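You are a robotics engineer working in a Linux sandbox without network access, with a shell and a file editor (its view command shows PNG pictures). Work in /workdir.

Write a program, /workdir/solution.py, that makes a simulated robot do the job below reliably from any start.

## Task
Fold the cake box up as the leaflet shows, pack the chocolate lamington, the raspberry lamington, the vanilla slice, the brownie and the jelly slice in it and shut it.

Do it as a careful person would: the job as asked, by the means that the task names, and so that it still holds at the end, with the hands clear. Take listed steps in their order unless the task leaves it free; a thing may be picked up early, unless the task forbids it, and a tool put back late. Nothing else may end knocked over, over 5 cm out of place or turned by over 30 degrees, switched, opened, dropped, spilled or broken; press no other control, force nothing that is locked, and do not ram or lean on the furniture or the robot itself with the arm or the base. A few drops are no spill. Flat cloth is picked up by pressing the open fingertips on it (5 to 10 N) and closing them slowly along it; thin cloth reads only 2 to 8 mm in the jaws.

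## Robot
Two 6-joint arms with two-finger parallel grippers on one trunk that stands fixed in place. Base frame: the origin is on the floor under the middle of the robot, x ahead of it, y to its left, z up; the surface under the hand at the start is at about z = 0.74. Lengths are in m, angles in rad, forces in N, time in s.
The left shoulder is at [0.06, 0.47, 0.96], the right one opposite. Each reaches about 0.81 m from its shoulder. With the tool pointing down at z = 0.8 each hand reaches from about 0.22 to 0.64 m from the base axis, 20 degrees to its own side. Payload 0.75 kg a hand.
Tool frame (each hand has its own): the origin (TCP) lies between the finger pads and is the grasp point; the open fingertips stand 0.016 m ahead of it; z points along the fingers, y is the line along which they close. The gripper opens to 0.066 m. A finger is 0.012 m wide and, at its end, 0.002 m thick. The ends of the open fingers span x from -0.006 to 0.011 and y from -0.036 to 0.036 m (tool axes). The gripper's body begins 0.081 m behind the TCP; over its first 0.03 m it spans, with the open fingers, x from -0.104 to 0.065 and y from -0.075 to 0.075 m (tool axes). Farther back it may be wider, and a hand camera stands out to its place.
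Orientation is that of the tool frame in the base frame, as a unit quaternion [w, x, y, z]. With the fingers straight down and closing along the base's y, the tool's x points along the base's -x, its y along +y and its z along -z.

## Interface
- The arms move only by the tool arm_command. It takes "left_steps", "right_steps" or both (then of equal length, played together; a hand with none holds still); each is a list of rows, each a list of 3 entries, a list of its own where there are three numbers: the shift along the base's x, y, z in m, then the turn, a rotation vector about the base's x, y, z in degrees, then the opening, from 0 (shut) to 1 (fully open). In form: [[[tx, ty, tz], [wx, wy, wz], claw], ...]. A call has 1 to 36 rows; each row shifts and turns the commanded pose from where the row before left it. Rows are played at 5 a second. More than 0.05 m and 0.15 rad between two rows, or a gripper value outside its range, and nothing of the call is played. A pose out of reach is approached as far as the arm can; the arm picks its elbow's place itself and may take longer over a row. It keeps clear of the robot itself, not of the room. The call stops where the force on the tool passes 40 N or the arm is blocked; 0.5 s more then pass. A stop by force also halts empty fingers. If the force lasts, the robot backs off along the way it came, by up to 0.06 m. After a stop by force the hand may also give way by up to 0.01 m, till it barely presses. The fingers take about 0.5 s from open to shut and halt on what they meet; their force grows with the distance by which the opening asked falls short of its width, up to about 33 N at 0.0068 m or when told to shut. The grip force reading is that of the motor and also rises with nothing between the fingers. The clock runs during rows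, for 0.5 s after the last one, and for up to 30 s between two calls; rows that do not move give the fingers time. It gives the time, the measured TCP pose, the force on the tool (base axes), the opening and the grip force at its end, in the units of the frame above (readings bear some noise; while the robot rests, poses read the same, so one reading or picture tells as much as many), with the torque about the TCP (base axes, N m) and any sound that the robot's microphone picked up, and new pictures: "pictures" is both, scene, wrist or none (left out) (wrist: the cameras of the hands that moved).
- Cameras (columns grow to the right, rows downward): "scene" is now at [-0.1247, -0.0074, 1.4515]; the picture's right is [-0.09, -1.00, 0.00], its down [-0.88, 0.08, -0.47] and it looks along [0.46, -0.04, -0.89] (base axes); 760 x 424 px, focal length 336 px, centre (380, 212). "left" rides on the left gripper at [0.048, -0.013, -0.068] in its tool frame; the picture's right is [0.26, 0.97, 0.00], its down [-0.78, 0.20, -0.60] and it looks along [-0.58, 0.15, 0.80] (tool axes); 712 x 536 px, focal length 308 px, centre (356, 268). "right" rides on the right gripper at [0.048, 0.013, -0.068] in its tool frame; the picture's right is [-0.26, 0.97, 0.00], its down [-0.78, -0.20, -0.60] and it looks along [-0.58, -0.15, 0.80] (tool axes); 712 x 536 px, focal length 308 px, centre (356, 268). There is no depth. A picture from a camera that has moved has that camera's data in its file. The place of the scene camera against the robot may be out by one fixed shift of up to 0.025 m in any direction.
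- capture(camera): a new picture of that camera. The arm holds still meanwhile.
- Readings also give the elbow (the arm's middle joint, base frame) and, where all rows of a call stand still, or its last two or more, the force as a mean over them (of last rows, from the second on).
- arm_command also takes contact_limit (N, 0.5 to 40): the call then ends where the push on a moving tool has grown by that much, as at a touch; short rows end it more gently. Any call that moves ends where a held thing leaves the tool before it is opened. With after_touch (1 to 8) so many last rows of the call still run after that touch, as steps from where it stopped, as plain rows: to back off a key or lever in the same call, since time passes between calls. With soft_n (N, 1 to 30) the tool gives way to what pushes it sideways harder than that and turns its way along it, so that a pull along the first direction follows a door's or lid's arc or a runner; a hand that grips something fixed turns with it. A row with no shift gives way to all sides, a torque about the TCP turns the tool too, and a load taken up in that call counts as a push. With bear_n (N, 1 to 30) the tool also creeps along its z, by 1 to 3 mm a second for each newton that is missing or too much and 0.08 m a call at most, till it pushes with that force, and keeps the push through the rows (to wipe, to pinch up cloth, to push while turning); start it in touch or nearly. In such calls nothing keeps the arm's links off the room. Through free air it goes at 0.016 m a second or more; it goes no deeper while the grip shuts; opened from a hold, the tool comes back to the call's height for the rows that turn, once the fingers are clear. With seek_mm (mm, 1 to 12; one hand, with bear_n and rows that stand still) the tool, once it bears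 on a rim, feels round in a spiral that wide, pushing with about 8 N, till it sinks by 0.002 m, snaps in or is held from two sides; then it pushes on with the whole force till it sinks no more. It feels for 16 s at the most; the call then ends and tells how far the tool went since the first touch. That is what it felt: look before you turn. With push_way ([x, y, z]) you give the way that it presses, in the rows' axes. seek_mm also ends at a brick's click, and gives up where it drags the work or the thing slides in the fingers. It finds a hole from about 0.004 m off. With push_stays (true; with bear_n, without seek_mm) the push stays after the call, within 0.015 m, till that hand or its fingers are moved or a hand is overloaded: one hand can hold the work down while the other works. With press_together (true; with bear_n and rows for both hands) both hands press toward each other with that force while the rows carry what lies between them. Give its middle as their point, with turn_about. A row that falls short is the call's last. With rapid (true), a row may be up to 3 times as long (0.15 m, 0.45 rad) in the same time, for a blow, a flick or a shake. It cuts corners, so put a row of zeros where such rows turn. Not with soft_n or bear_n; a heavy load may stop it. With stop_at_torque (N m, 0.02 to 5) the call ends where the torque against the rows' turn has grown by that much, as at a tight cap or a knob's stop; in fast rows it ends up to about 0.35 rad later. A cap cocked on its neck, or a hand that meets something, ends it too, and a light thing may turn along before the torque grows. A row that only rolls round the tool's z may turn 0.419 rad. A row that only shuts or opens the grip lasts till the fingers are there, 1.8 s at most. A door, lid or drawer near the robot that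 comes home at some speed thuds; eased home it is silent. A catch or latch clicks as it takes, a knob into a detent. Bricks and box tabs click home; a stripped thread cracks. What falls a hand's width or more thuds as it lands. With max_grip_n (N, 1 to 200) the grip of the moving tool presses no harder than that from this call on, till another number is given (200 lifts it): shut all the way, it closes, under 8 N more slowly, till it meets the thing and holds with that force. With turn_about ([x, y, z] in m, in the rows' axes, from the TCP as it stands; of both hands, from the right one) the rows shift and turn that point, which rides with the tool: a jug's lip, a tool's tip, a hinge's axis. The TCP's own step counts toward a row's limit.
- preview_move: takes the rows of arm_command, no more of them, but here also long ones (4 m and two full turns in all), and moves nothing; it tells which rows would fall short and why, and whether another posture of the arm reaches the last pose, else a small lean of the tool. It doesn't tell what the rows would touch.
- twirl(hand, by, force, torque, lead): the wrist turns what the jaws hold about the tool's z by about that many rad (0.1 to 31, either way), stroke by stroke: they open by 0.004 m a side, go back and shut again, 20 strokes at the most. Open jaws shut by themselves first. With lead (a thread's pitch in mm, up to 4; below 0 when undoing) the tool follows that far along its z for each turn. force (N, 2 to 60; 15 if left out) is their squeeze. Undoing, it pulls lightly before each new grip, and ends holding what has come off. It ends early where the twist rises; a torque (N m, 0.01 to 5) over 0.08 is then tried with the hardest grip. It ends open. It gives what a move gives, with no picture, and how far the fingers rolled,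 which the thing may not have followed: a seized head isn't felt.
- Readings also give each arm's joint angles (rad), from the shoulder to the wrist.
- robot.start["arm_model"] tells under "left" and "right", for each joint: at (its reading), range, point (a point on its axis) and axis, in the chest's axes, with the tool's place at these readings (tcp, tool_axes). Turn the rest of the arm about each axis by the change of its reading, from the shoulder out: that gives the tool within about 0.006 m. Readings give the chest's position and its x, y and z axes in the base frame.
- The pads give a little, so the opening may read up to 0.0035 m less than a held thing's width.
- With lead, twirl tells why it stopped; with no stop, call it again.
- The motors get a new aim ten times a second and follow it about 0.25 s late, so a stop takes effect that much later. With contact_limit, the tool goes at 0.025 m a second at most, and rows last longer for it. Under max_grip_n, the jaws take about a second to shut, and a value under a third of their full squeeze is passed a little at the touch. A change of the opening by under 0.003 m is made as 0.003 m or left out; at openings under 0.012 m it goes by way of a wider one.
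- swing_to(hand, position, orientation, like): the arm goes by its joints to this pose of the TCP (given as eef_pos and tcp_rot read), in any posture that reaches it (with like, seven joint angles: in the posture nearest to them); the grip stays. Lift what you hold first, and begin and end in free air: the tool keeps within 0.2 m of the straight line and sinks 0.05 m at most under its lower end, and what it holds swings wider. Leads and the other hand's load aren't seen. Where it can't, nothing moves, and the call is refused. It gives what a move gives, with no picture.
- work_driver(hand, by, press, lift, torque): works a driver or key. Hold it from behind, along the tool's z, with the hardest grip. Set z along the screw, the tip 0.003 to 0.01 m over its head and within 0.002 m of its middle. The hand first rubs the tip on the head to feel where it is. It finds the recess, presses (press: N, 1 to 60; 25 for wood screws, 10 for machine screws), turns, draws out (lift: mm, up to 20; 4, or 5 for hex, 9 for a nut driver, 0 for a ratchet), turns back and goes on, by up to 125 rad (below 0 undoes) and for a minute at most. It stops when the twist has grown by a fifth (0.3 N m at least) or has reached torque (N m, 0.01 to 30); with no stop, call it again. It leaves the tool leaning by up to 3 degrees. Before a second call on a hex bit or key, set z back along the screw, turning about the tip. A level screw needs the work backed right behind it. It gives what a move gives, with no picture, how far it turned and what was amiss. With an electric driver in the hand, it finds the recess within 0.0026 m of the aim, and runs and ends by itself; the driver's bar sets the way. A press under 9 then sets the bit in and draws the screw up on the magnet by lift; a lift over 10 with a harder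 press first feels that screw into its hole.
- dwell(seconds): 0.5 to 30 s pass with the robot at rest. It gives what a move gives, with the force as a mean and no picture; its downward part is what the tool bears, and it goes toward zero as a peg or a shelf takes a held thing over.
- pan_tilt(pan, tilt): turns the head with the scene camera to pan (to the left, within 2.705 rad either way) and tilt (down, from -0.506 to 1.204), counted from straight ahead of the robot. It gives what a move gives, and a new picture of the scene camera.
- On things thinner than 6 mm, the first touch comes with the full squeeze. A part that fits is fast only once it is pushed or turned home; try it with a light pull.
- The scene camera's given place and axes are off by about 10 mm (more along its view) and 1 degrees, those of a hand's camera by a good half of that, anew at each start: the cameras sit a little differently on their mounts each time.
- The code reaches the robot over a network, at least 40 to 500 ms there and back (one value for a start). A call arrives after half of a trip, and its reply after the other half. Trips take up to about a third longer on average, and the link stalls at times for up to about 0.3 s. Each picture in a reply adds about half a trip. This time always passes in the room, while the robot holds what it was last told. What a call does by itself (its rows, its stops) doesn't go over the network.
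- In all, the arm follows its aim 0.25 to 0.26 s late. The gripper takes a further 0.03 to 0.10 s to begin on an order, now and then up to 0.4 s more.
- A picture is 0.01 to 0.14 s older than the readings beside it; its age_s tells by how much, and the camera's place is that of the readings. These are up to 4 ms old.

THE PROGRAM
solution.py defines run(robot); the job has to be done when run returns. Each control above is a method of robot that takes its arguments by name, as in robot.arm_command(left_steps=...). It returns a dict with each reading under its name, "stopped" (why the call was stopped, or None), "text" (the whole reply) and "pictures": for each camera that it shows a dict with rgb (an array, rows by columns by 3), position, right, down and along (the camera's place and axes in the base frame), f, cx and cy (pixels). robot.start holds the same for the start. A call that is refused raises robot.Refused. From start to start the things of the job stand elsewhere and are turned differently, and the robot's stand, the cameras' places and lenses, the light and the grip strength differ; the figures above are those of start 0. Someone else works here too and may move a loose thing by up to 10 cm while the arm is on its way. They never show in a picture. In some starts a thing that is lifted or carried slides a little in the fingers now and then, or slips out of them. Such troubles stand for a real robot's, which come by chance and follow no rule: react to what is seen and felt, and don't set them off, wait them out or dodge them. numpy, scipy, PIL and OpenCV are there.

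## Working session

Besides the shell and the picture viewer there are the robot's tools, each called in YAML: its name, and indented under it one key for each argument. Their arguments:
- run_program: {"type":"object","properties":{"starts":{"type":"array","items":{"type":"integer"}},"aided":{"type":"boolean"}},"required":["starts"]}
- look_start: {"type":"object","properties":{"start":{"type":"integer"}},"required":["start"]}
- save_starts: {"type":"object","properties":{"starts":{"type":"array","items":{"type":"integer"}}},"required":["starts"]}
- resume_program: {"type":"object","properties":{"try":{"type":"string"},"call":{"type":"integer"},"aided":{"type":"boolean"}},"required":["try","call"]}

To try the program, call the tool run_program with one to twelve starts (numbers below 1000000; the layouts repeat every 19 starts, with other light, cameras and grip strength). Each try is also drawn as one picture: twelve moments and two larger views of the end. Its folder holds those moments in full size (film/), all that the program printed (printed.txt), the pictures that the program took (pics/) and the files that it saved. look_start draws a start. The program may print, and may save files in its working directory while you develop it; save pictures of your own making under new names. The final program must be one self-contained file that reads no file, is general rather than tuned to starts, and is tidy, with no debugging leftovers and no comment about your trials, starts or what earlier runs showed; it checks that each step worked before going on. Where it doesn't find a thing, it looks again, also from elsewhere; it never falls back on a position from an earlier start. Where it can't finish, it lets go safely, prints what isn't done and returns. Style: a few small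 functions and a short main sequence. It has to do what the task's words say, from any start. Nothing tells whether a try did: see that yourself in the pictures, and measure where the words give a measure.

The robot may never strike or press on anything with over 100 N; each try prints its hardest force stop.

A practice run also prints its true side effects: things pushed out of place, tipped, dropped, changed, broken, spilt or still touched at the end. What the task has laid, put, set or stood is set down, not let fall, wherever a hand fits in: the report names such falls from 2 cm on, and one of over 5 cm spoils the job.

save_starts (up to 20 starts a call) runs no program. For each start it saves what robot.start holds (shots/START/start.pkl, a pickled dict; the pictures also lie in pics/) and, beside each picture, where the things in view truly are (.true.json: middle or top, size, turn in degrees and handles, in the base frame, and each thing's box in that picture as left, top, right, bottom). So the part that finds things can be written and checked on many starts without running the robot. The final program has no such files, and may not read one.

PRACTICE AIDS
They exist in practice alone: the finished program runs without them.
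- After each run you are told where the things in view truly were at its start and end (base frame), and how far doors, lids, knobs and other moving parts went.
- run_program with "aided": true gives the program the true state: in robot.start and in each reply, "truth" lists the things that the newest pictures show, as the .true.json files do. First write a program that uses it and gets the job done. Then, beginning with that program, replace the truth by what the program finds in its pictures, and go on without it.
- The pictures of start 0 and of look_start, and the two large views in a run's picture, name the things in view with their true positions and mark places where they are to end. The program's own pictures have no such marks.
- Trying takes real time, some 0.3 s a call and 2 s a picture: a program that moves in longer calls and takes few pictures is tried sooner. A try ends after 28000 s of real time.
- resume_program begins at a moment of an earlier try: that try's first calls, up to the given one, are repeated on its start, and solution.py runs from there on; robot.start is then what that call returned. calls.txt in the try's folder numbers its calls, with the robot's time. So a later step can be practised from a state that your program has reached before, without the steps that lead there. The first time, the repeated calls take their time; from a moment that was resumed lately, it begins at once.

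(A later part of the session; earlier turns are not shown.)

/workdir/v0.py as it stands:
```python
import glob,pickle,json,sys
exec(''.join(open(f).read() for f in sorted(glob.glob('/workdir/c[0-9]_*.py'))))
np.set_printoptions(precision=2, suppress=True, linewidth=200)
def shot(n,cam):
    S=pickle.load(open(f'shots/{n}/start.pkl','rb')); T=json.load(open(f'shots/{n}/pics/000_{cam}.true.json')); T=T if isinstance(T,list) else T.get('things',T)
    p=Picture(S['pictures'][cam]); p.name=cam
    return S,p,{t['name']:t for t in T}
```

```bash
cd /workdir && for s in 5 1 8; do echo "=== $s"; python3 stp.py 66 $s | tr '\n' ' ' | cut -c1-1200; echo; done; cat stp.py cl.sh
```

```text
=== 5
locate 1 | side Rside 6 | side Lside 90 | put_in_ear Rfront ear 175 | put_in_ear Lfront ear 206 | tip_over front wall 87 25 228 | crease_top 264 | lock_front 284 | ear Rback ear 317 | ear Lback ear 335 | tip_over back wall 84 0 352 | flap Rlid wing 377 | flap Rlid wing 428 | flap Rlid wing 435 | flap Rlid wing 442 

=== 1
locate 1 | side Rside 6 | side Lside 69 | put_in_ear Rfront ear 128 | put_in_ear Lfront ear 147 | tip_over front wall 87 25 166 | square Rside 186 | crease_top 199 | lock_front 220 | ear Rback ear 255 | ear Lback ear 274 | tip_over back wall 84 0 305 | flap Rlid wing 328 | flap Rlid wing 336 | flap Rlid wing 343 | flap Rlid wing 350 

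=== 8
locate 1 | side Rside 6 | side Lside 66 | put_in_ear Rfront ear 134 | put_in_ear Lfront ear 152 | tip_over front wall 87 25 169 | crease_top 190 | lock_front 211 | ear Rback ear 245 | ear Lback ear 262 | tip_over back wall 84 0 279 | flap Rlid wing 301 | flap Rlid wing 352 | flap Rlid wing 359 | flap Rlid wing 366 

# usage: stp.py run start [pattern [nth]] : list of steps, or the log of a step
import sys,re
d=f'runs/{int(sys.argv[1]):03d}_start{sys.argv[2]}'; s=open(d+'/log.txt').read().split('STEP ')[1:]
if len(sys.argv)==3: print(' | '.join(re.sub(r"[()',]|right |left |fold_|put_up_",lambda m:{'right ':'R','left ':'L'}.get(m.group(),''),p.split('\n')[0]).replace('  ',' ') for p in s))
else:
    P=[p for p in s if re.search(sys.argv[3],p.split('\n')[0])]
    if len(sys.argv)>4: P=[P[int(i)] for i in sys.argv[4].split(',')]
    for p in P:
        p=re.sub(r'\((row \d+): (the arm )?','(',p); p=re.sub(r' +',' ',p.replace(' )',')').replace('\n',' ¦')); print(p[:int(sys.argv[5]) if len(sys.argv)>5 else 9999])
# usage: cl.sh run start [pattern nth chars] : compact step log
python3 stp.py "$@" | sed 's/ b-\?[0-9]*,-\?[0-9]*,\(-\?[0-9]*\) y-\?[0-9]*/ z\1/g; s/the force on the tool passed its limit at/FORCE/g; s/(the readings are from after the stop); th[a-z]*//g; s/; the commanded pose is now the measured one//g'
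```

```bash
cd /workdir && for s in 5 1 8; do echo "=== $s"; sh cl.sh 66 $s 'lid wing' 0,1,2 2200; done; cat sv.py
```

```text
=== 5
fold_flap ('right lid wing',) 377 ¦arrange [372.5 370.9] -> [385. 330.] 8 [(-1, -20)] 10 ¦ <380 s0.98 b-6,4 y1> <381 l0.95 b-7,4 y1>shove [387](102,-10,35 w2 g30 F-5,1,4 z0 BW=25) <390 s0.97 b-3,6 y2 RW=0~4> <391 l0.92 b-3,6 y2 FL=0~4>arranged [-4. 3.8 0. 0. 0. -0.6] ¦ <393 s0.98 b-3,5 y1 RW=0~4> <394 l0.96 b-3,5 y2 RW=0~4>curl [400](91,243,50 w66 g0 F7,2,-2 z-1 LID=-2) [401](89,252,27 w66 g0 F-0,0,2 z14) [402](87,258,17 w56 g0 F-3,-2,4 z20) [403](87,259,13 w46 g0 F7,3,1 z37 BW=22 RW=3) [404](88,260,9 w39 g3 F5,2,0 z40 RW=16) [405](89,260,5 w34 g4 F7,2,-0 z36 RW=33) [406](-7,0,16 w2 g30 F1,1,2 z38 RW=125) [408](7,-0,15 w2 g30 F-6,-2,1 z34 LID=-4 RW=65) [409](83,257,11 w62 g0 F6,3,-4 z29) [412](78,257,7 w60 g0 F8,-5,26 z34 LID=0 RW=67)22.2 [413](52,259,7 w16 g0 F4,-3,14 z34 RW=163) [414](46,260,6 w37 g3 F1,-7,20 z34 RW=172) [416] stopped in row 8 (left hand): FORCE 49 N  ¦ [417] stopped in row 4 (left hand): FORCE 48 N  ¦ [418](72,262,11 w52 g0 F-7,0,8 z33 BW=20 RW=104) [420](81,238,77 w2 g16 F6,1,-3 z0 BW=26 RW=100)judge 424:98 405:92 365:71 367:45 359:22 438:-13 ¦ <424 s0.96 l0.20 b-3,4 y1 RBE=87~87 LBE=82~82 BW=26~27 FL=1~4 RW=100~-13>ASTRAY ¦ <426 s0.96 b-3,5 y1 RW=100~-14> <428 l0.96 b-3,5 y1 RW=100~-14> ¦
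fold_flap ('right lid wing',) 428 ¦arrange [376.3 331.8] -> [376.3 331.8] 7 [(-1, -20)] 10 ¦ <430 s0.96 b-3,5 y1 RW=100~-15> <431 l0.45 b-3,4 y1 RW=100~-15>ASTRAY ¦ <433 s0.96 b-3,5 y1 RW=100~-15> <435 l0.95 b-3,5 y1 RW=100~-15> ¦
fold_flap ('right lid wing',) 435 ¦arrange [376.2 331.7] -> [376.2 331.7] 7 [(-1, -20)] 10 ¦ <437 s0.96 b-3,4 y1 RW=100~-15> <438 l0.43 b-3,4 y1 RW=100~-15>ASTRAY ¦ <440 s0.96 b-3,4 y1 RW=100~-15> <442 l0.95 b-3,5 y1 RW=100~-15> ¦
=== 1
fold_flap ('right lid wing',) 328 ¦arrange [383.4 331.9] -> [383.4 331.9] 0 [(-1, -20)] 10 ¦ <331 s0.94 b7,2 y1 RFE=79~90> <332 l0.62 b7,2 y1 RFE=79~90>ASTRAY ¦ <334 s0.96 b7,2 y1 RFE=79~90> <336 l0.95 b7,3 y1 RFE=79~90> ¦
fold_flap ('right lid wing',) 336 ¦arrange [384. 331.] -> [384. 331.] 0 [(-1, -20)] 10 ¦ <338 s0.94 b7,2 y1 RFE=79~90> <339 l0.66 b7,2 y1 RFE=79~90>ASTRAY ¦ <341 s0.96 b7,2 y1 RFE=79~90> <343 l0.95 b7,3 y1 RFE=79~90> ¦
fold_flap ('right lid wing',) 343 ¦arrange [384.2 331.1] -> [384.2 331.1] 0 [(-1, -20)] 10 ¦ <345 s0.95 b7,2 y1 RFE=79~90> <346 l0.66 b6,2 y1 RFE=79~90>ASTRAY ¦ <348 s0.96 b7,3 y1 RFE=79~90 RW=0~4> <350 l0.95 b7,3 y1 RFE=79~90> ¦
=== 8
fold_flap ('right lid wing',) 301 ¦arrange [389.6 349. ] -> [385. 330.] 8 [(-1, -20)] 10 ¦ <304 s0.98 b-2,1 y-0> <305 l0.95 b-3,1 y0>shove [311](88,4,35 w2 g27 F2,-0,3 z0 BW=24 LID=-2) <314 s0.98 b-4,0 y0> <315 l0.96 b-4,1 y0>arranged [-0.1 2.9 0. 0. -0. -1.2] ¦ <317 s0.97 b-3,0 y0> <318 l0.96 b-3,0 y0>curl [324](91,243,49 w66 g0 F9,3,-3 z0) [325](86,252,25 w66 g0 F-1,-1,2 z14) [326](85,257,18 w57 g0 F-11,-4,8 z19) [327](87,259,14 w46 g0 F5,3,1 z39 BW=22 RW=3) [328](88,259,9 w40 g4 F7,2,1 z37 RW=18 LW=2) [329](89,259,5 w33 g3 F5,2,1 z34 RW=36) [330](-8,-1,17 w2 g27 F0,1,2 z35 RW=125) [332](6,-1,16 w2 g27 F-7,-2,1 z28 LID=-5 RW=66) [333](81,256,12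 w61 g0 F4,2,-3 z26 BW=19 LID=-3) [336](76,258,7 w60 g0 F8,-3,27 z32 LID=0 RW=68)22.92 [337](51,260,8 w16 g0 F3,-3,14 z32 RW=163) [338](45,261,6 w38 g3 F3,-5,19 z32 RW=172) [340] stopped in row 8 (left hand): FORCE 52 N  ¦ [341] stopped in row 4 (left hand): FORCE 47 N  ¦ [342](70,263,11 w53 g1 F-11,-0,13 z30 LBE=84 RW=104) [344](82,240,74 w2 g17 F6,2,-3 z0 BW=26 LID=-2 RW=100)judge 521:96 494:96 467:73 432:45 432:22 525:-15 ¦ <348 s0.97 l0.30 b-4,-0 y-0 RBE=83~82 LBE=85~86 BW=25~25 RW=100~-15>ASTRAY ¦ <350 s0.97 b-4,-0 y-0 RW=100~-17> <352 l0.97 b-3,0 y-0 RW=100~-17> ¦
fold_flap ('right lid wing',) 352 ¦arrange [378.4 331. ] -> [378.4 331. ] 6 [(-1, -20)] 10 ¦ <354 s0.97 b-4,0 y-0 RW=100~-18> <355 l0.52 b-4,-0 y-0 RW=100~-18>ASTRAY ¦ <357 s0.97 b-4,0 y-0 RW=100~-18> <359 l0.98 b-3,1 y-0 RW=100~-18> ¦
fold_flap ('right lid wing',) 359 ¦arrange [378.5 330.9] -> [378.5 330.9] 6 [(-1, -20)] 10 ¦ <361 s0.97 b-4,0 y-0 RW=100~-18> <362 l0.50 b-4,-0 y-0 RW=100~-18>ASTRAY ¦ <364 s0.97 b-3,-0 y-0 RW=100~-19> <366 l0.97 b-3,0 y-0 RW=100~-19> ¦
# usage: sv.py run start n... : montage of overlays
import cv2,sys,glob,numpy as np
d=f'runs/{int(sys.argv[1]):03d}_start{sys.argv[2]}/'; a=[]
for n in sys.argv[3:]:
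    f=glob.glob(d+f'see_{int(n):03d}_*')[0]; i=cv2.imread(f)
    if 'scene' in f: i=i[20:420,0:530]
    i=cv2.resize(i,(600,452)); cv2.putText(i,n,(5,25),0,.8,(0,255,255),2); a.append(i)
if len(a)%2: a.append(a[0]*0)
cv2.imwrite('a.png',np.vstack([np.hstack(a[i:i+2]) for i in range(0,len(a),2)]))
```

```bash
cd /workdir && python3 sv.py 66 8 345 346 347 348 355 359 2>&1 | tail -1; ls runs/066_start8/see_34* runs/066_start1/see_33*
```

```text
IndexError: list index out of range
runs/066_start1/see_331_scene.jpg
runs/066_start1/see_332_left.jpg
runs/066_start1/see_334_scene.jpg
runs/066_start1/see_336_left.jpg
runs/066_start1/see_338_scene.jpg
runs/066_start1/see_339_left.jpg
runs/066_start8/see_347_scene.jpg
runs/066_start8/see_348_left.jpg
```

```bash
cd /workdir && python3 sv.py 66 8 347 348 355 359 && cp a.png b.png && python3 sv.py 66 1 331 332 336 339
```

```text
(no output)
```

View /workdir/b.png

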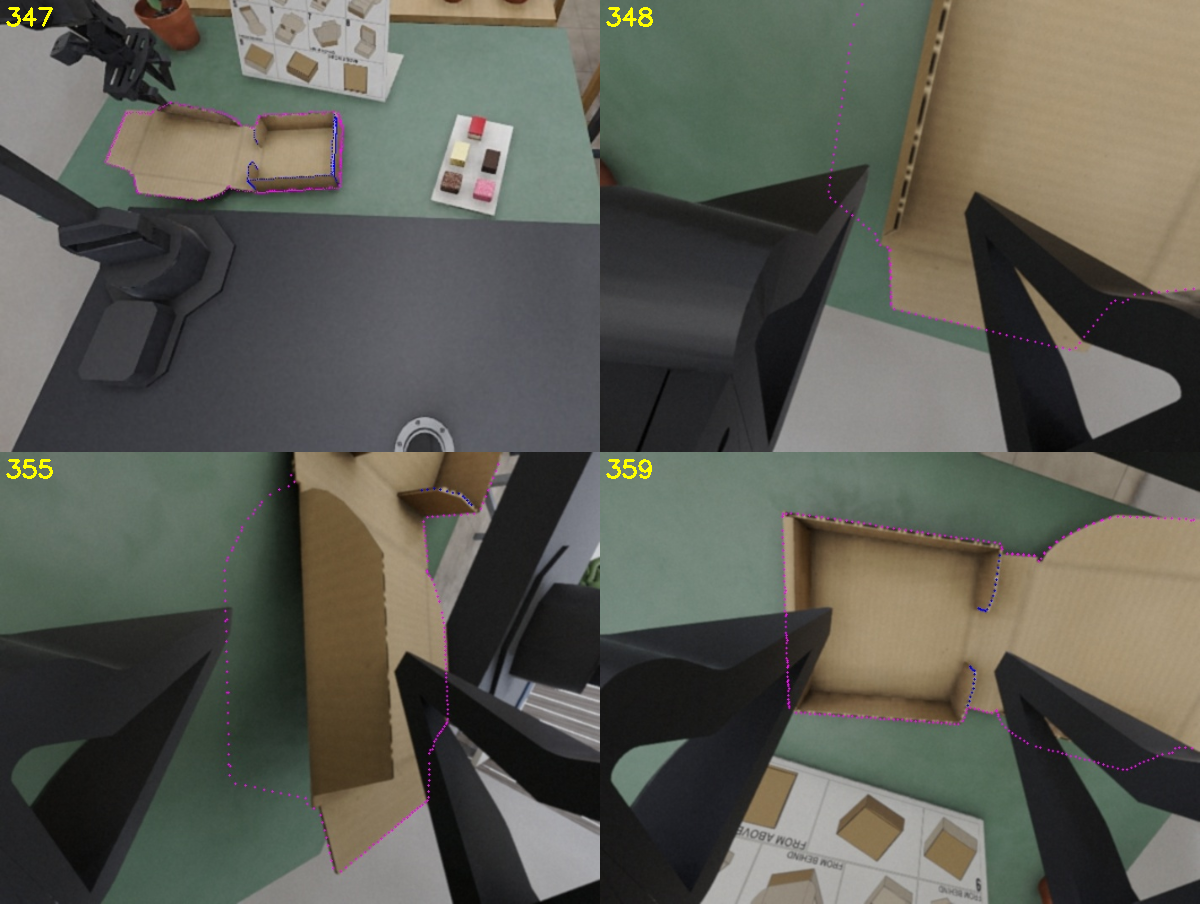

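View /workdir/a.png

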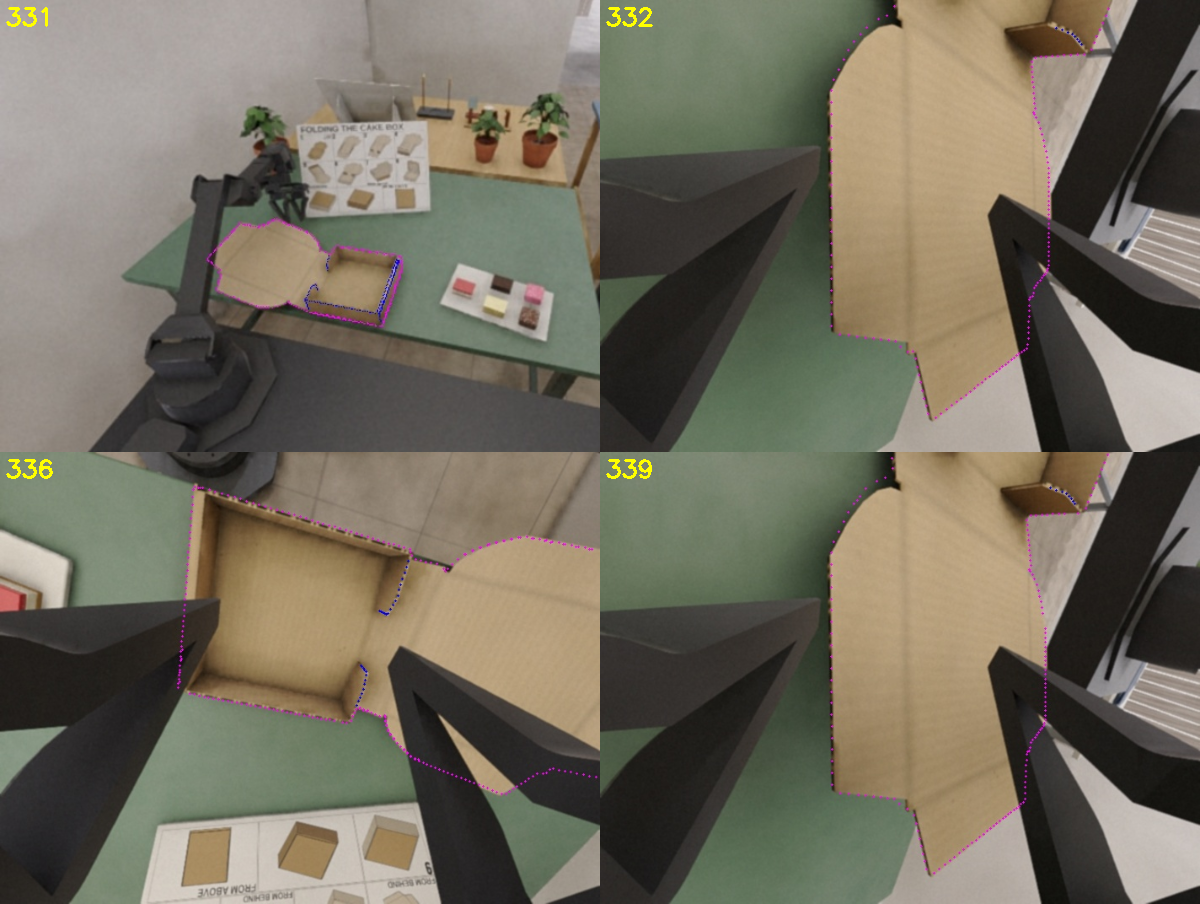

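```bash
cd /workdir && for s in 13 6 2; do echo "=== $s"; python3 stp.py 66 $s | tr '\n' ' ' | cut -c1-1200; echo; done; sh cl.sh 66 13 'crease_top|lock_front' 0,1,2,3 3500; cat lk.py
```

```text
=== 13
locate 1 | side Rside 6 | side Rside 78 | side Rside 111 | side Lside 185 | put_in_ear Rfront ear 277 | put_in_ear Lfront ear 294 | tip_over front wall 87 25 311 | square Rside 331 | crease_top 343 | lock_front 362 | ear Rback ear 480 | ear Rback ear 499 | ear Rback ear 516 | ear Rback ear 539 

=== 6
locate 1 | side Rside 6 | side Lside 112 | put_in_ear Rfront ear 182 | put_in_ear Lfront ear 216 | tip_over front wall 87 25 234 | square Rside 254 | crease_top 265 | lock_front 284 | ear Rback ear 323 | ear Lback ear 341 | tip_over back wall 84 0 359 | flap Rlid wing 397 | flap lid flap 429 | flap Llid wing 448 | make_ready 491 | pack chocolate lamington 506 | pack raspberry lamington 539 | pack vanilla slice 565 

=== 2
locate 1 | side Rside 6 | side Lside 94 | put_in_ear Rfront ear 185 | put_in_ear Lfront ear 203 | tip_over front wall 87 25 220 | square Rside 242 | crease_top 255 | lock_front 273 | ear Rback ear 315 | ear Lback ear 332 | tip_over back wall 84 0 349 | flap Rlid wing 385 | flap lid flap 416 | flap Llid wing 436 | make_ready 477 | pack chocolate lamington 493 | pack raspberry lamington 524 | pack vanilla slice 557 | pack vanilla slice 584 | pack brownie 612 | pack brownie 644 | pack jelly slice 675 | pack jelly slice 703 | pack jelly slice 732 | pack jelly slice 761 | pack jelly slice 789 | pack jelly slice 816 

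import glob,pickle,sys
exec(open('v0.py').read()); RESUME=''; exec(open('dev.py').read())
START=pickle.load(open('shots/10/start.pkl','rb'))
_L={}
def looks(run,st):
    if (run,st) not in _L:
        d=f'runs/{run:03d}_start{st}/'; am,L=pickle.load(open(d+'looks.pkl','rb'))
        fs=sorted([f for f in glob.glob(d+'pics/*.png') if '/000_' not in f],key=lambda f:int(f.split('/')[-1].split('_')[0])); i=0
        for l in L:
            pos=np.array(l['now']['pictures'][l['camera']]['position'])
            while i<len(fs) and not(fs[i].endswith(l['camera']+'.png') and norm(np.array(json.load(open(fs[i][:-3]+'json'))['position'])-pos)<1e-3): i+=1
            l['file']=fs[i] if i<len(fs) else None; i+=1
        _L[run,st]=am,L,pickle.load(open(d+'states.pkl','rb'))
    return _L[run,st]
def load(run,st,n):
    am,L,S=looks(run,st); l=[l for l in L if l['n']==n][0]; s=pickle.loads(S[n-1])['state']
    class R: start={**START,**l['now'],'arm_model':am,'chest position':pickle.loads(S[n-1])['now']['chest position']}
    rig=Rig(R); rig.x,rig.P,rig.mount,rig.places,rig.firm=l['x'].copy(),l['P'].copy(),l['mount'],s['places'],s['firm']
    raw=cv2.imread(l['file'])[...,::-1]; p=Picture({**l['now']['pictures'][l['camera']],'rgb':raw}); p.name=l['camera']; p.raw=raw; rig.T=l['T']
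    a=np.array([l['T'].get('cake box '+c,{'now':0})['now'] for c in CREASES]); b=l['T']['cake box']
    return rig,p,a,np.r_[1000*np.array(b['centre'][:2]),b['yaw']]
def sheet(ims,cols,sc=1.,out='a.png'):
    ims=[cv2.resize(i,None,fx=sc,fy=sc,interpolation=cv2.INTER_AREA) for i in ims]
    H=max(i.shape[0] for i in ims);W=max(i.shape[1] for i in ims)
    ims=[cv2.copyMakeBorder(i,0,H-i.shape[0],0,W-i.shape[1],0) for i in ims]; ims+=[ims[0]*0]*(-len(ims)%cols)
    cv2.imwrite(out,np.vstack([np.hstack(ims[i:i+cols]) for i in range(0,len(ims),cols)]))
def draw(rig,p,x=None,label=''):
    im=np.ascontiguousarray(p.raw[...,::-1]); x=rig.x if x is None else x
    if p.name=='scene': im=cv2.resize(im,None,fx=2,fy=2,interpolation=cv2.INTER_CUBIC)
    _,P,uv,n,inner=p.edge_points(rig.camera(p,x),rig.frames(x))
    for u,i in zip(uv,inner): cv2.circle(im,tuple(np.round((u*2+.5) if p.name=='scene' else u).astype(int)),1 if p.name=='scene' else 2,(255,0,0) if i else (255,0,255),-1)
    if p.name!='scene': im=im[::-1,::-1].copy()
    else: im=im[150:686,250:962].copy()
    cv2.putText(im,label,(4,22),0,.7,(0,255,255),2); return imTraceback (most recent call last):
  File "/workdir/stp.py", line 7, in <module>
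    if len(sys.argv)>4: P=[P[int(i)] for i in sys.argv[4].split(',')]
                           ~^^^^^^^^
IndexError: list index out of range
```

```bash
cd /workdir && cat c7_cake.py
```

```text
# ---------------------------------------------------------------- the cakes

def brown(red, warm, light):
    return (abs(red - .54) < .26) & (warm > -.12) & (light < .15) & (red - 2 * warm - .3 * light > .18)


def rosy(red, warm, light):
    return (red > .4) & (warm < -.03) & (light > -.5) | (red > .9)


def yellow(red, warm, light):
    return (red > .05) & (warm > -.015) & (light > .15) & (light - 2 * red - warm > -.25)


def white(red, warm, light):
    return (abs(red - .2) < .13) & (abs(warm + .135) < .115) & (light > .1)


# thing: size, depth of its coloured part, test for its colour (against the table's), and its usual colour
LOOKS = {
    'chocolate lamington': ((44, 44, 28), 25, brown, (.41, .04, -.2)),
    'raspberry lamington': ((44, 44, 28), 25, rosy, (.58, -.26, .3)),
    'vanilla slice': ((36, 54, 27), 2, yellow, (.19, .06, .55)),
    'brownie': ((36, 54, 24), 24, brown, (.42, .04, -.62)),
    'jelly slice': ((36, 54, 26), 4, rosy, (1.1, -.2, -.1)),
    'board': ((150, 270, 10), 5, white, (.17, -.09, .45)),
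}


def block(name):
    """The corners of a thing's coloured part."""
    size, depth = LOOKS[name][:2]
    return np.array([(x * size[0], y * size[1], size[2] - z) for x in (-.5, .5) for y in (-.5, .5) for z in (0, depth)])


def sightings(picture, camera, name, guess, radius):
    """The patches that could be a cake or the board, standing within radius of the guess and as high: mismatch, outline, place."""
    (test, usual), corners, found = LOOKS[name][2:], block(name), []
    for outline, free, colour in picture.patches(test):
        x, y, _ = picture.on_plane(camera, outline, guess[2, 3] + corners[:, 2].mean()).mean(0)
        place, off = pose(guess[:3, :3], (x, y, guess[2, 3])), norm([x, y] - guess[:2, 3])
        share = cv2.contourArea(outline) / cv2.contourArea(picture.hull(camera, carry(place, corners)))
        if off < radius and .35 < share < 1.5:
            found.append((norm((colour / max(1, colour[0] / 1.1) - usual) * [.5, 1, 1]) + .5 * abs(share - .85) + .1 * off / radius, free, place))
    return sorted(found, key=lambda sighting: sighting[0])


def find(picture, camera, name, guess, radius):
    """The pose of the best of those sightings, or None."""
    for _, free, place in sightings(picture, camera, name, guess, radius):
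        return picture.fit_block(camera, free, block(name), place)


SLOTS = {'chocolate lamington': (-33, -38), 'raspberry lamington': (33, -38),
         'vanilla slice': (0, 28), 'brownie': (50, 28), 'jelly slice': (-50, 28)}
# The outline of the fingers and the cameras across the jaws: x and z from the fingertips.
PROFILE = np.linspace([(-110, 0, -98), (-55, 0, -98), (-31, 0, -75), (5, 0, 0), (21, 0, -75), (32, 0, -82), (60, 0, -82)],
                      [(-55, 0, -98), (-31, 0, -75), (-5, 0, 0), (21, 0, -75), (32, 0, -82), (60, 0, -82), (60, 0, -105)], 20).reshape(-1, 3)


def slot(rig, name):
    return rig.box() @ shift(*SLOTS[name], 3)


def cake_grip(spin, lean):
    """The hand's pose against a cake: closing across its width (spin 90 or 270) or its length."""
    return shift(z=12) @ turn(Z, spin) @ turn(Y, -lean) @ DOWN


def span(name, spin):
    return LOOKS[name][0][spin % 180 == 0]


def off_others(rig, name, points):
    """How far these points are from the other cakes."""
    return min((abs(carry(inv(rig.places[other]), points)) - np.multiply(LOOKS[other][0], (.5, .5, 1))).max(1).min()
               for other in SLOTS if other != name)


def grip_margin(rig, hand, name, T, jaws):
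    """By how much a hand can reach this pose from above, and keeps off the box's walls and the other cakes there."""
    P = carry(inv(rig.box()) @ T, PROFILE)
    walls = np.maximum(abs(abs(P[:, :2]).max(1) - 92) - 6, P[:, 2] - 55).min()
    fingers = [(x * (5 + .3 * h), y * (jaws / 2 + 2.4 + .2 * h), -h) for x in (-1, 0, 1) for y in (-1, 1) for h in (0, 8, 16)]
    least = min(walls + 3, off_others(rig, name, carry(T, fingers)) - 2)
    return min(least, rig.margin(hand, [T, shift(z=65) @ T], 0)) if least > 0 else least


def best_carry(rig, name, source, target):
    """How best to take a cake from one place to another: merit (below 0 if it can't be), hand, grip, turn of the cake."""
    options = []
    for hand in OFFSET:
        for lean in (0, 12, 24, 30, 35, -12):
            pick, put = ({spin: grip_margin(rig, hand, name, T @ cake_grip(spin, lean), span(name, spin) + room)
                          for spin in range(0, 360, 90)} for T, room in ((source, 22), (target, 2)))
            for a in pick:
                for b in put:
                    if span(name, a) == span(name, b):
                        ease = 1 - abs(lean) / 150 - .4 * (span(name, a) > 50) - .02 * (a != b)
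                        options.append((min(pick[a], put[b], 5) * ease, hand, (a, lean), b - a))
    return max(options)


def surface(rig, place):
    """This pose, set on what lies under it: the box's floor, the board or the table."""
    on_box, on_board = (abs(carry(inv(T), place[:3, 3])[:2]) for T in (rig.box(), rig.places['board']))
    return shift(z=(3 if (on_box < 92).all() else 10 if (on_board < (75, 135)).all() else 0) - place[2, 3]) @ place


def spot(rig, picture, name, radius):
    """Looks for a cake within radius of where it was. Tells whether it is there."""
    for _ in range(2):
        place = find(picture, rig.camera(picture), name, rig.places[name], radius)
        if place is None:
            return False
        old, step = rig.places[name], 90 if 'lamington' in name else 180
        place = surface(rig, place @ turn(Z, -step * round(gap(old, place)[5] / step)))
        rig.places[name] = place
        if place[2, 3] == old[2, 3]:
            break
    return True


def shows(rig, picture, name):
    """Whether a cake's colour shows where its top is taken to be."""
    (width, length, height), _, test, _ = LOOKS[name]
    top = [(x * width, y * length, height) for x, y in product(np.linspace(-.4, .4, 9), repeat=2)]
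    uv = picture.project(rig.camera(picture), carry(rig.places[name], top))[0]
    return test(*[sample(cv2.blur(plane, (5, 5)), uv) for plane in cv2.split(picture.colour)]).mean() > .5


def pick(rig, hand, name, grip):
    """Takes a cake gently. Tells whether it is in the jaws."""
    width = span(name, grip[0])
    jaws = min(66, width + 16)
    rig.travel(hand, shift(z=65) @ rig.places[name] @ cake_grip(*grip), height=75 if rig.tool(hand)[1, 3] < rig.box()[1, 3] + 80 else None)
    for height in (65, 32):
        before = rig.places[name]
        rig.settle(hand, shift(z=height) @ before @ cake_grip(*grip), 66, 2 if height > 40 else 1)
        if not spot(rig, rig.capture(hand), name, 40) or norm(gap(before, rig.places[name])) > (25 if height > 40 else 8):
            return False
        say('spot', gap(before, rig.places[name])[[0, 1, 5]], end='')
    goal = rig.places[name] @ cake_grip(*grip)
    rig.settle(hand, shift(z=24) @ goal, jaws)
    rig.settle(hand, goal, jaws, 2.5, 1)
    rig.grip(hand, 0, 3)
    say(rig.st(hand), end='')
    if abs(rig.width(hand) + 4 - width) < 6:
        return True
    release(rig, hand, jaws)
    return False


def release(rig, hand, jaws):
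    rig.grip(hand, jaws)
    rig.move(hand, (shift(z=65) @ rig.tool(hand), jaws))


def put(rig, hand, name, target):
    """Carries the cake in the jaws to a place, given against the box, and sets it down. Tells whether it got there."""
    width, grip = rig.width(hand), inv(rig.places[name]) @ rig.tool(hand)
    rig.move(hand, (shift(z=45) @ rig.tool(hand), 0))
    for height in (70, 60, 10, 0):
        if rig.width(hand) < width - 8:
            rig.grip(hand, 66)
            return False
        goal = shift(z=height) @ rig.box() @ target @ grip
        if height > 68:
            rig.travel(hand, goal, 0, 78)
            try:
                rig.look('scene')
                rig.look(hand)
            except Astray:
                target = inv(rig.box()) @ rig.places[name]
                rig.travel(hand, shift(z=height) @ rig.places[name] @ grip, 0, 78)
        else:
            rig.settle(hand, goal, 0, 1.2, 2 if height else 1)
        say(rig.st(hand), end='')
    rig.places[name] = rig.box() @ target
    release(rig, hand, width + 9)
    rig.grip(hand, 66)
    picture = rig.capture(hand)
    return shows(rig, picture, name) or spot(rig, picture, name, 30)


def find_board(rig, picture):
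    """Looks for the board in a scene picture. Tells whether its place is known."""
    board = find(picture, rig.camera(picture), 'board', rig.places.get('board', shift(450, -100)), 330)
    if board is not None:
        rig.places['board'] = board
    return 'board' in rig.places


def packed(rig, name):
    return name in rig.places and norm(gap(slot(rig, name), rig.places[name])[:2]) < 14


def tell_apart(rig, picture, names):
    """Looks for these cakes about the board and the box, each in a patch of its own. Gives the names of those that don't show."""
    guess, known = rig.places['board'] @ shift(z=10), [rig.places[name] for name in SLOTS if name not in names]
    between = np.linspace(guess[:2, 3], rig.box()[:2, 3])
    options = [[s for s in sightings(picture, rig.camera(picture), name, guess, 700)
                if norm(between - s[2][:2, 3], axis=1).min() < 220][:3] + [(.6, None, None)] for name in names]

    def mismatch(choice):
        places = known + [place for *_, place in choice if place is not None]
        clashes = sum(norm(gap(a, b)[:2]) < 25 for a, b in combinations(places, 2))
        return 10 * clashes + sum(sighting[0] ** 2 for sighting in choice)

    places = {name: sighting[2] for name, sighting in zip(names, min(product(*options), key=mismatch)) if sighting[2] is not None}
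    rig.places.update(places)
    return [name for name in names if name not in places or not spot(rig, picture, name, 20)]


def over(rig, place):
    """A hand, and a pose for it from which its camera has this place in view."""
    hand = min(OFFSET, key=lambda hand: norm(place[:3, 3] - rig.arms[hand].shoulder))
    way = heading(place[:3, 3] - rig.arms[hand].shoulder)
    return hand, rig.arms[hand].drawn_in(shift(*place[:2, 3], 200) @ turn(Z, way) @ shift(-90) @ DOWN)


def survey(rig):
    """Finds the board and the cakes that are not packed: from the head, else from above the board or the box."""
    rig.park('left')
    rig.park('right')
    picture = rig.look('scene')
    find_board(rig, picture)
    rig.views = rig.views[:1] + [picture]
    missing = tell_apart(rig, picture, [name for name in SLOTS if not packed(rig, name)])
    for place in (rig.places['board'], rig.box()):
        if missing:
            hand, view = over(rig, place)
            rig.travel(hand, view)
            missing = tell_apart(rig, rig.capture(hand), missing)
            rig.park(hand)
    if missing:
        raise Failed(f'the {missing[0]} is not to be seen')


def halfway(rig, name):
    """A free place on the board from which the other hand can take a cake on."""
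    places = [rig.places['board'] @ shift(x, y, 10) for x in range(-44, 45, 22) for y in range(-102, 103, 17)]
    free = [T for T in places if off_others(rig, name, T[None, :3, 3]) > 36]
    free.sort(key=lambda T: norm((T[:3, 3] - rig.arms['left'].shoulder)[:2]))
    return max(free[:8:2], key=lambda T: min(best_carry(rig, name, *leg)[0] for leg in ((rig.places[name], T), (T, slot(rig, name)))))


def pack(rig, name):
    """Takes a cake to its place in the box with the hand that reaches both; else to a place in between."""
    target = slot(rig, name)
    merit, hand, grip, spin = best_carry(rig, name, rig.places[name], target)
    if merit <= 0:
        target = halfway(rig, name)
        merit, hand, grip, spin = best_carry(rig, name, rig.places[name], target)
    say('pack', name, hand, grip, spin, f'{merit:.1f}', target[:3, 3], end=' ')
    rig.park('left' if hand == 'right' else 'right')
    if hand not in rig.mount:
        rig.travel(hand, rig.box() @ shift(0, -170, 110) @ turn(Z, 75) @ turn(Y, -10) @ DOWN, height=110)
        rig.look(hand)
    if not (pick(rig, hand, name, grip) and put(rig, hand, name, inv(rig.box()) @ target @ turn(Z, spin))):
        rig.places[name] = rig.places['board'] @ shift(z=10)
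        survey(rig)
```

```bash
cd /workdir && sh cl.sh 66 13 'lock_front' 0 9000; echo; sh cl.sh 66 6 'pack' 2 3000; echo; sh cl.sh 66 2 'pack' 2,3,4,5,6,7 1300
```

```text
lock_front () 362 ¦arrange [405.6 384.1] -> [405.6 384.1] -6 [0] 10 ¦ <364 s0.98 b3,3 y-1 RFE=80~85 LFE=80~86 FW=52~48 WT=39~51 BW=-0~4 LID=0~-5> <365 l0.97 b3,-0 y-1 RFE=80~85 LFE=80~86 WT=39~49 BW=-0~4 LID=0~-5>lock [367](0,-170,103 w66 g0 F1,-1,2 z0 RFE=80 FW=52 WT=39) [373](-1,-51,64 w66 g0 F1,-2,6 z-1 LFE=106 FW=92 WT=59 IW=9) [374](-1,-46,49 w63 g1 F-2,-1,16 z-1 LS=83 WT=48 IW=43) [375](-3,-36,56 w60 g0 F3,-2,-2 z-1 RS=83 LFE=95 FW=90 WT=55 IW=28) [376](-1,-40,41 w60 g2 F4,2,7 z-1 LS=85 LFE=89 FW=86 WT=60 IW=49) [377](-6,-38,49 w60 g0 F-1,-0,-2 z-1 RS=85 IW=35) [378](-2,-40,38 w60 g1 F2,2,6 z0 IW=53) [379](-5,-47,28 w53 g1 F1,1,4 z-1 RS=88 LS=88 WT=75) [380](-6,-53,23 w44 g1 F2,-1,5 z-1 FW=88 WT=80 IW=57) [381](-3,-60,19 w32 g1 F1,1,5 z-1 WT=84 IW=64) [382](-4,-67,15 w21 g4 F1,2,8 z-1 WT=88 IW=75) [383] stopped in row 3 (left hand): the held thing left the tool ¦ [384](-3,-76,13 w10 g4 F-5,1,6 z-1 FW=90 WT=70 IW=109) [385](-3,-75,13 w9 g24 F-8,-0,8 z-1 WT=72)rock [386](1,-75,12 w10 g31 F0,-2,8 z0 WT=75 IW=105) [386](1,-75,12 w10 g31 F0,-2,8 z0) [388](1,-74,12 w11 g33 F-2,-0,5 z0)rock [389](-2,-72,11 w8 g33 F-3,1,4 z5 WT=72 IW=108 BW=-2) [389](-2,-72,11 w8 g33 F-3,1,4 z5) [391](-3,-72,9 w8 g33 F-5,2,1 z3)rock [392](0,-75,10 w14 g33 F1,-2,8 z0 WT=79 IW=102 BW=0) [392](0,-75,10 w14 g33 F1,-2,8 z0) [394](-0,-74,9 w14 g33 F5,-2,5 z0) [396](-1,-73,9 w14 g33 F3,-0,5 z0) [398](-1,-74,9 w14 g33 F-0,-1,6 z0) [400](-1,-74,9 w14 g33 F1,-1,5 z0 WT=77 IW=104) [402](-1,-74,9 w14 g33 F-0,-1,7 z0) [404](-1,-73,9 w14 g33 F-1,-1,5 z-1) [406](-1,-74,9 w14 g32 F0,-2,5 z0) [408](-1,-74,9 w14 g33 F0,-1,5 z0) [410](-1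,-74,9 w14 g33 F0,-1,5 z0)rock [413](-2,-72,9 w11 g33 F-0,0,6 z-1 WT=75 IW=105) [413](-2,-72,9 w11 g33 F-0,0,6 z-1) [415](-2,-73,9 w11 g33 F-2,-0,6 z0)rock [416](-3,-72,8 w8 g32 F-5,1,3 z5 WT=71 IW=109 BW=-2) [416](-3,-72,8 w8 g32 F-5,1,3 z5) [418](-3,-73,8 w9 g16 F-3,1,1 z3)rock [419](1,-76,8 w14 g32 F3,-3,6 z0 WT=76 IW=104 BW=0) [419](1,-76,8 w14 g32 F3,-3,6 z0) [421](0,-75,8 w15 g33 F3,-2,6 z0) [423](-0,-74,7 w15 g33 F-0,-0,7 z-1) [425](0,-74,7 w15 g33 F4,-1,7 z0) [427](-1,-74,8 w15 g33 F-2,0,7 z0) [429](-0,-73,7 w15 g33 F2,-1,6 z0) [431](-1,-73,7 w14 g33 F-2,-1,5 z0) [433](-2,-73,7 w15 g33 F2,-1,6 z0) [435](-2,-73,7 w14 g34 F-3,-0,6 z0) [437](-1,-73,7 w15 g33 F-1,-1,8 z-1)rock [440](-2,-72,6 w11 g32 F-0,-1,9 z-1 WT=75 IW=106) [440](-2,-72,6 w11 g32 F-0,-1,9 z-1) [442](-2,-72,7 w11 g33 F-4,-0,6 z0)rock [443](-3,-71,6 w8 g33 F-6,3,3 z5 WT=73 IW=108 BW=-2) [443](-3,-71,6 w8 g33 F-6,3,3 z5) [445](-3,-71,5 w8 g33 F-2,1,2 z3)rock [446](0,-76,6 w14 g34 F2,-3,9 z0 WT=77 IW=103 BW=1) [446](0,-76,6 w14 g34 F2,-3,9 z0) [448](1,-73,5 w15 g32 F5,-2,7 z0) [450](1,-72,5 w14 g33 F-0,-0,6 z0) [452](1,-73,5 w15 g33 F4,-1,7 z0) [454](1,-73,6 w15 g33 F0,-0,7 z-1 WT=76 IW=105) [456](1,-73,5 w14 g33 F0,-0,7 z0) [458](1,-73,5 w14 g32 F1,-1,7 z0) [460](1,-73,6 w15 g33 F1,-1,8 z0) [462](1,-73,5 w14 g33 F-1,-1,6 z0) [464](0,-73,5 w14 g33 F0,-1,7 z0)rock [467](-0,-71,4 w11 g33 F0,1,9 z-1 WT=74 IW=107) [467](-0,-71,4 w11 g33 F0,1,9 z-1) [469](0,-72,4 w11 g33 F1,0,7 z0)rock [470](-3,-72,3 w8 g33 F-5,2,1 z5 WT=72 IW=108 BW=-2) [470](-3,-72,3 w8 g33 F-5,2,1 z5) [472](-3,-72,3 w8 g32 F-5,2,3 z3 WT=73 IW=107)rock [473](0,-76,4 w14 g33 F1,-3,9 z0 WT=76 IW=104 BW=0)judge 260:64,53,57 439:86,81,100 389:77,69,89 259:65,46,31 243:63,49,0 ¦ <478 s0.98 l0.94 b6,1 y-0 RS=88~86 LS=88~90 RFE=80~83 LFE=90~86 FW=90~86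 WT=70~81 IW=109~100 BW=-0~4 LID=0~-5>judge 422: ¦ <480 s0.98 l0.99 b5,3 y-1 RFE=80~90 WT=70~79 IW=109~101 BW=-0~4 LID=0~-5> ¦

pack ('vanilla slice',) 565 ¦pack vanilla slice right (90, 35) 0 1.2 [339.3 159.4 3. ] spot [-0.2 1.1 2.7]spot [-0.2 -0.2 -0.1] [580](63,-258,20 w32 g9 F-2,-0,4 z-1) <583 s0.97 b8,-4 y-1 LW=100~106> <584 r0.94 b8,-4 y-0 LW=100~106> [584](14,-70,73 w32 g5 F-9,-11,1 z-1) [585] right OOR: row 5 (joint 2 at its end (1 is at the shoulder); short by 0.007 m and 0.017 rad) ¦ [585](-1,-12,64 w32 g4 F-7,-12,1 z-1) [586] right OOR: row 2 (joint 2 at its end (1 is at the shoulder); short by 0.015 m and 0.017 rad) ¦ [586](-1,-8,51 w32 g4 F3,4,0 z-1) [587] right OOR: row 1 (joint 2 at its end (1 is at the shoulder); short by 0.008 m and 0.0 rad) ¦ [587](-1,-7,50 w32 g4 F2,3,1 z-1) <593 s0.98 b9,-4 y-0 LW=100~106>

pack ('vanilla slice',) 557 ¦pack vanilla slice right (90, 35) 0 0.9 [342.1 157.2 3. ] spot [9. 3.9 2.4]spot [ 0.1 1. -0. ] [571](66,-285,20 w34 g2 F0,1,3 z-1) <574 s0.95 b4,1 y-0 BW=20~25 FL=56~60 LW=100~105> <575 r0.97 b3,1 y-0 BW=20~25 FL=56~60 LW=100~105> [575](29,-128,65 w32 g3 F-9,-10,1 z-1) [576] right OOR: row 8 (joint 2 at its end (1 is at the shoulder); short by 0.009 m and 0.017 rad) ¦ [576](-7,-24,61 w32 g3 F-3,-6,2 z-1) [577] right OOR: row 1 (joint 2 at its end (1 is at the shoulder); short by 0.007 m and 0.0 rad) ¦ [577](-6,-23,58 w32 g3 F1,1,2 z-1) [578] right OOR: row 1 (joint 2 at its end (1 is at the shoulder); short by 0.008 m and 0.0 rad) ¦ [578](-9,-22,53 w32 g3 F1,2,1 z-1) <584 s0.96 b4,3 y-1 BW=20~25 FL=56~60 LW=100~105> ¦
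pack ('vanilla slice',) 584 ¦pack vanilla slice left (270, 0) 0 5.0 [272.3 412. 3. ] spot [-1.7 0.3 -0.6]spot [ 0.4 -0.5 0.9] [597](10,-132,12 w33 g6 F0,-1,2 z-1) <600 s0.95 b4,2 y-1 BW=20~24 FL=56~60 LW=100~105> <601 l0.99 b4,2 y-1 BW=20~24 FL=56~60 LW=100~105> [601](-1,25,89 w33 g3 F5,-1,-4 z-1) [604](-1,30,74 w33 g3 F-3,1,-0 z-1) [607](-1,28,25 w33 g3 F-1,-0,1 z-1) [608](-1,28,15 w33 g3 F-1,1,8 z-1) ¦
pack ('brownie',) 612 ¦pack brownie right (270, 0) 0 5.0 [342.6 -80.2 10. ] spot [-1.4 -2.3 0.4]spot [ 0.7 -0.3 -0.1] [628](99,-564,20 w34 g2 F-1,1,3 z-1) <631 s0.96 b4,2 y-1 BW=20~24 FL=56~60 LW=100~105> <632 r1.00 b4,2 y-1 BW=20~24 FL=56~60 LW=100~105> [632](52,-470,87 w33 g3 F-6,-6,-0 z-1) [635](56,-465,80 w33 g3 F3,4,-3 z-1) [638](56,-468,29 w33 g3 F4,5,-2 z-1) [640](57,-468,21 w33 g4 F-3,-5,4 z-1) ¦
pack ('brownie',) 644 ¦pack brownie left (270, 12) 0 4.6 [322.7 414. 3. ] spot [ 2.7 -0.2 -0.3]spot [-0.7 1.6 -0.2] [662](58,-462,19 w34 g2 F-3,7,1 z-1) <665 s0.95 b4,2 y-1 BW=20~24 FL=56~61 LW=100~105> <666 l0.98 b4,2 y-1 BW=20~24 FL=56~61 LW=100~105> [666](50,27,97 w33 g3 F4,-1,-2 z-1) [668](52,30,71 w33 g3 F1,-0,2 z-1) [669](51,31,22 w33 g3 F0,1,3 z-1) [671](51,31,11 w33 g3 F-0,1,6 z-1) ¦
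pack ('jelly slice',) 675 ¦pack jelly slice right (270, 0) 0 5.0 [342.6 -80.2 10. ] spot [ 3.4 -2.9 -0.1]spot [ 0.5 -0.6 0. ] [690](184,-624,22 w34 g2 F-2,-2,2 z-1) <693 s0.97 b3,3 y-0 BW=20~24 FL=56~61 LW=100~105> <694 r1.00 b3,3 y-0 BW=20~24 FL=56~61 LW=100~105> [694](56,-466,91 w32 g4 F-5,-6,-0 z-1) [695](55,-466,81 w32 g4 F1,-0,2 z-1) [697](55,-466,31 w32 g3 F-4,-5,1 z-1) [699](55,-466,22 w32 g4 F-5,-7,5 z-1) ¦
pack ('jelly slice',) 703 ¦pack jelly slice right (270, 0) 0 5.0 [342.6 -80.2 10. ] spot [-0.9 0. -0. ]spot [-0.5 -0.6 -0.1] [718](54,-468,20 w34 g2 F-1,-2,2 z-1) <721 s0.97 b3,2 y-0 BW=20~24 FL=56~61 LW=100~105> <722 r1.00 b3,2 y-0 BW=20~24 FL=56~61 LW=100~105> [722](55,-468,85 w33 g3 F0,1,-5 z-1) [723](57,-467,79 w33 g3 F1,-1,1 z-1) [726](58,-466,31 w33 g3 F1,1,-5 z-1) [728](57,-467,20 w33 g3 F-4,-5,1 z-1) ¦
```

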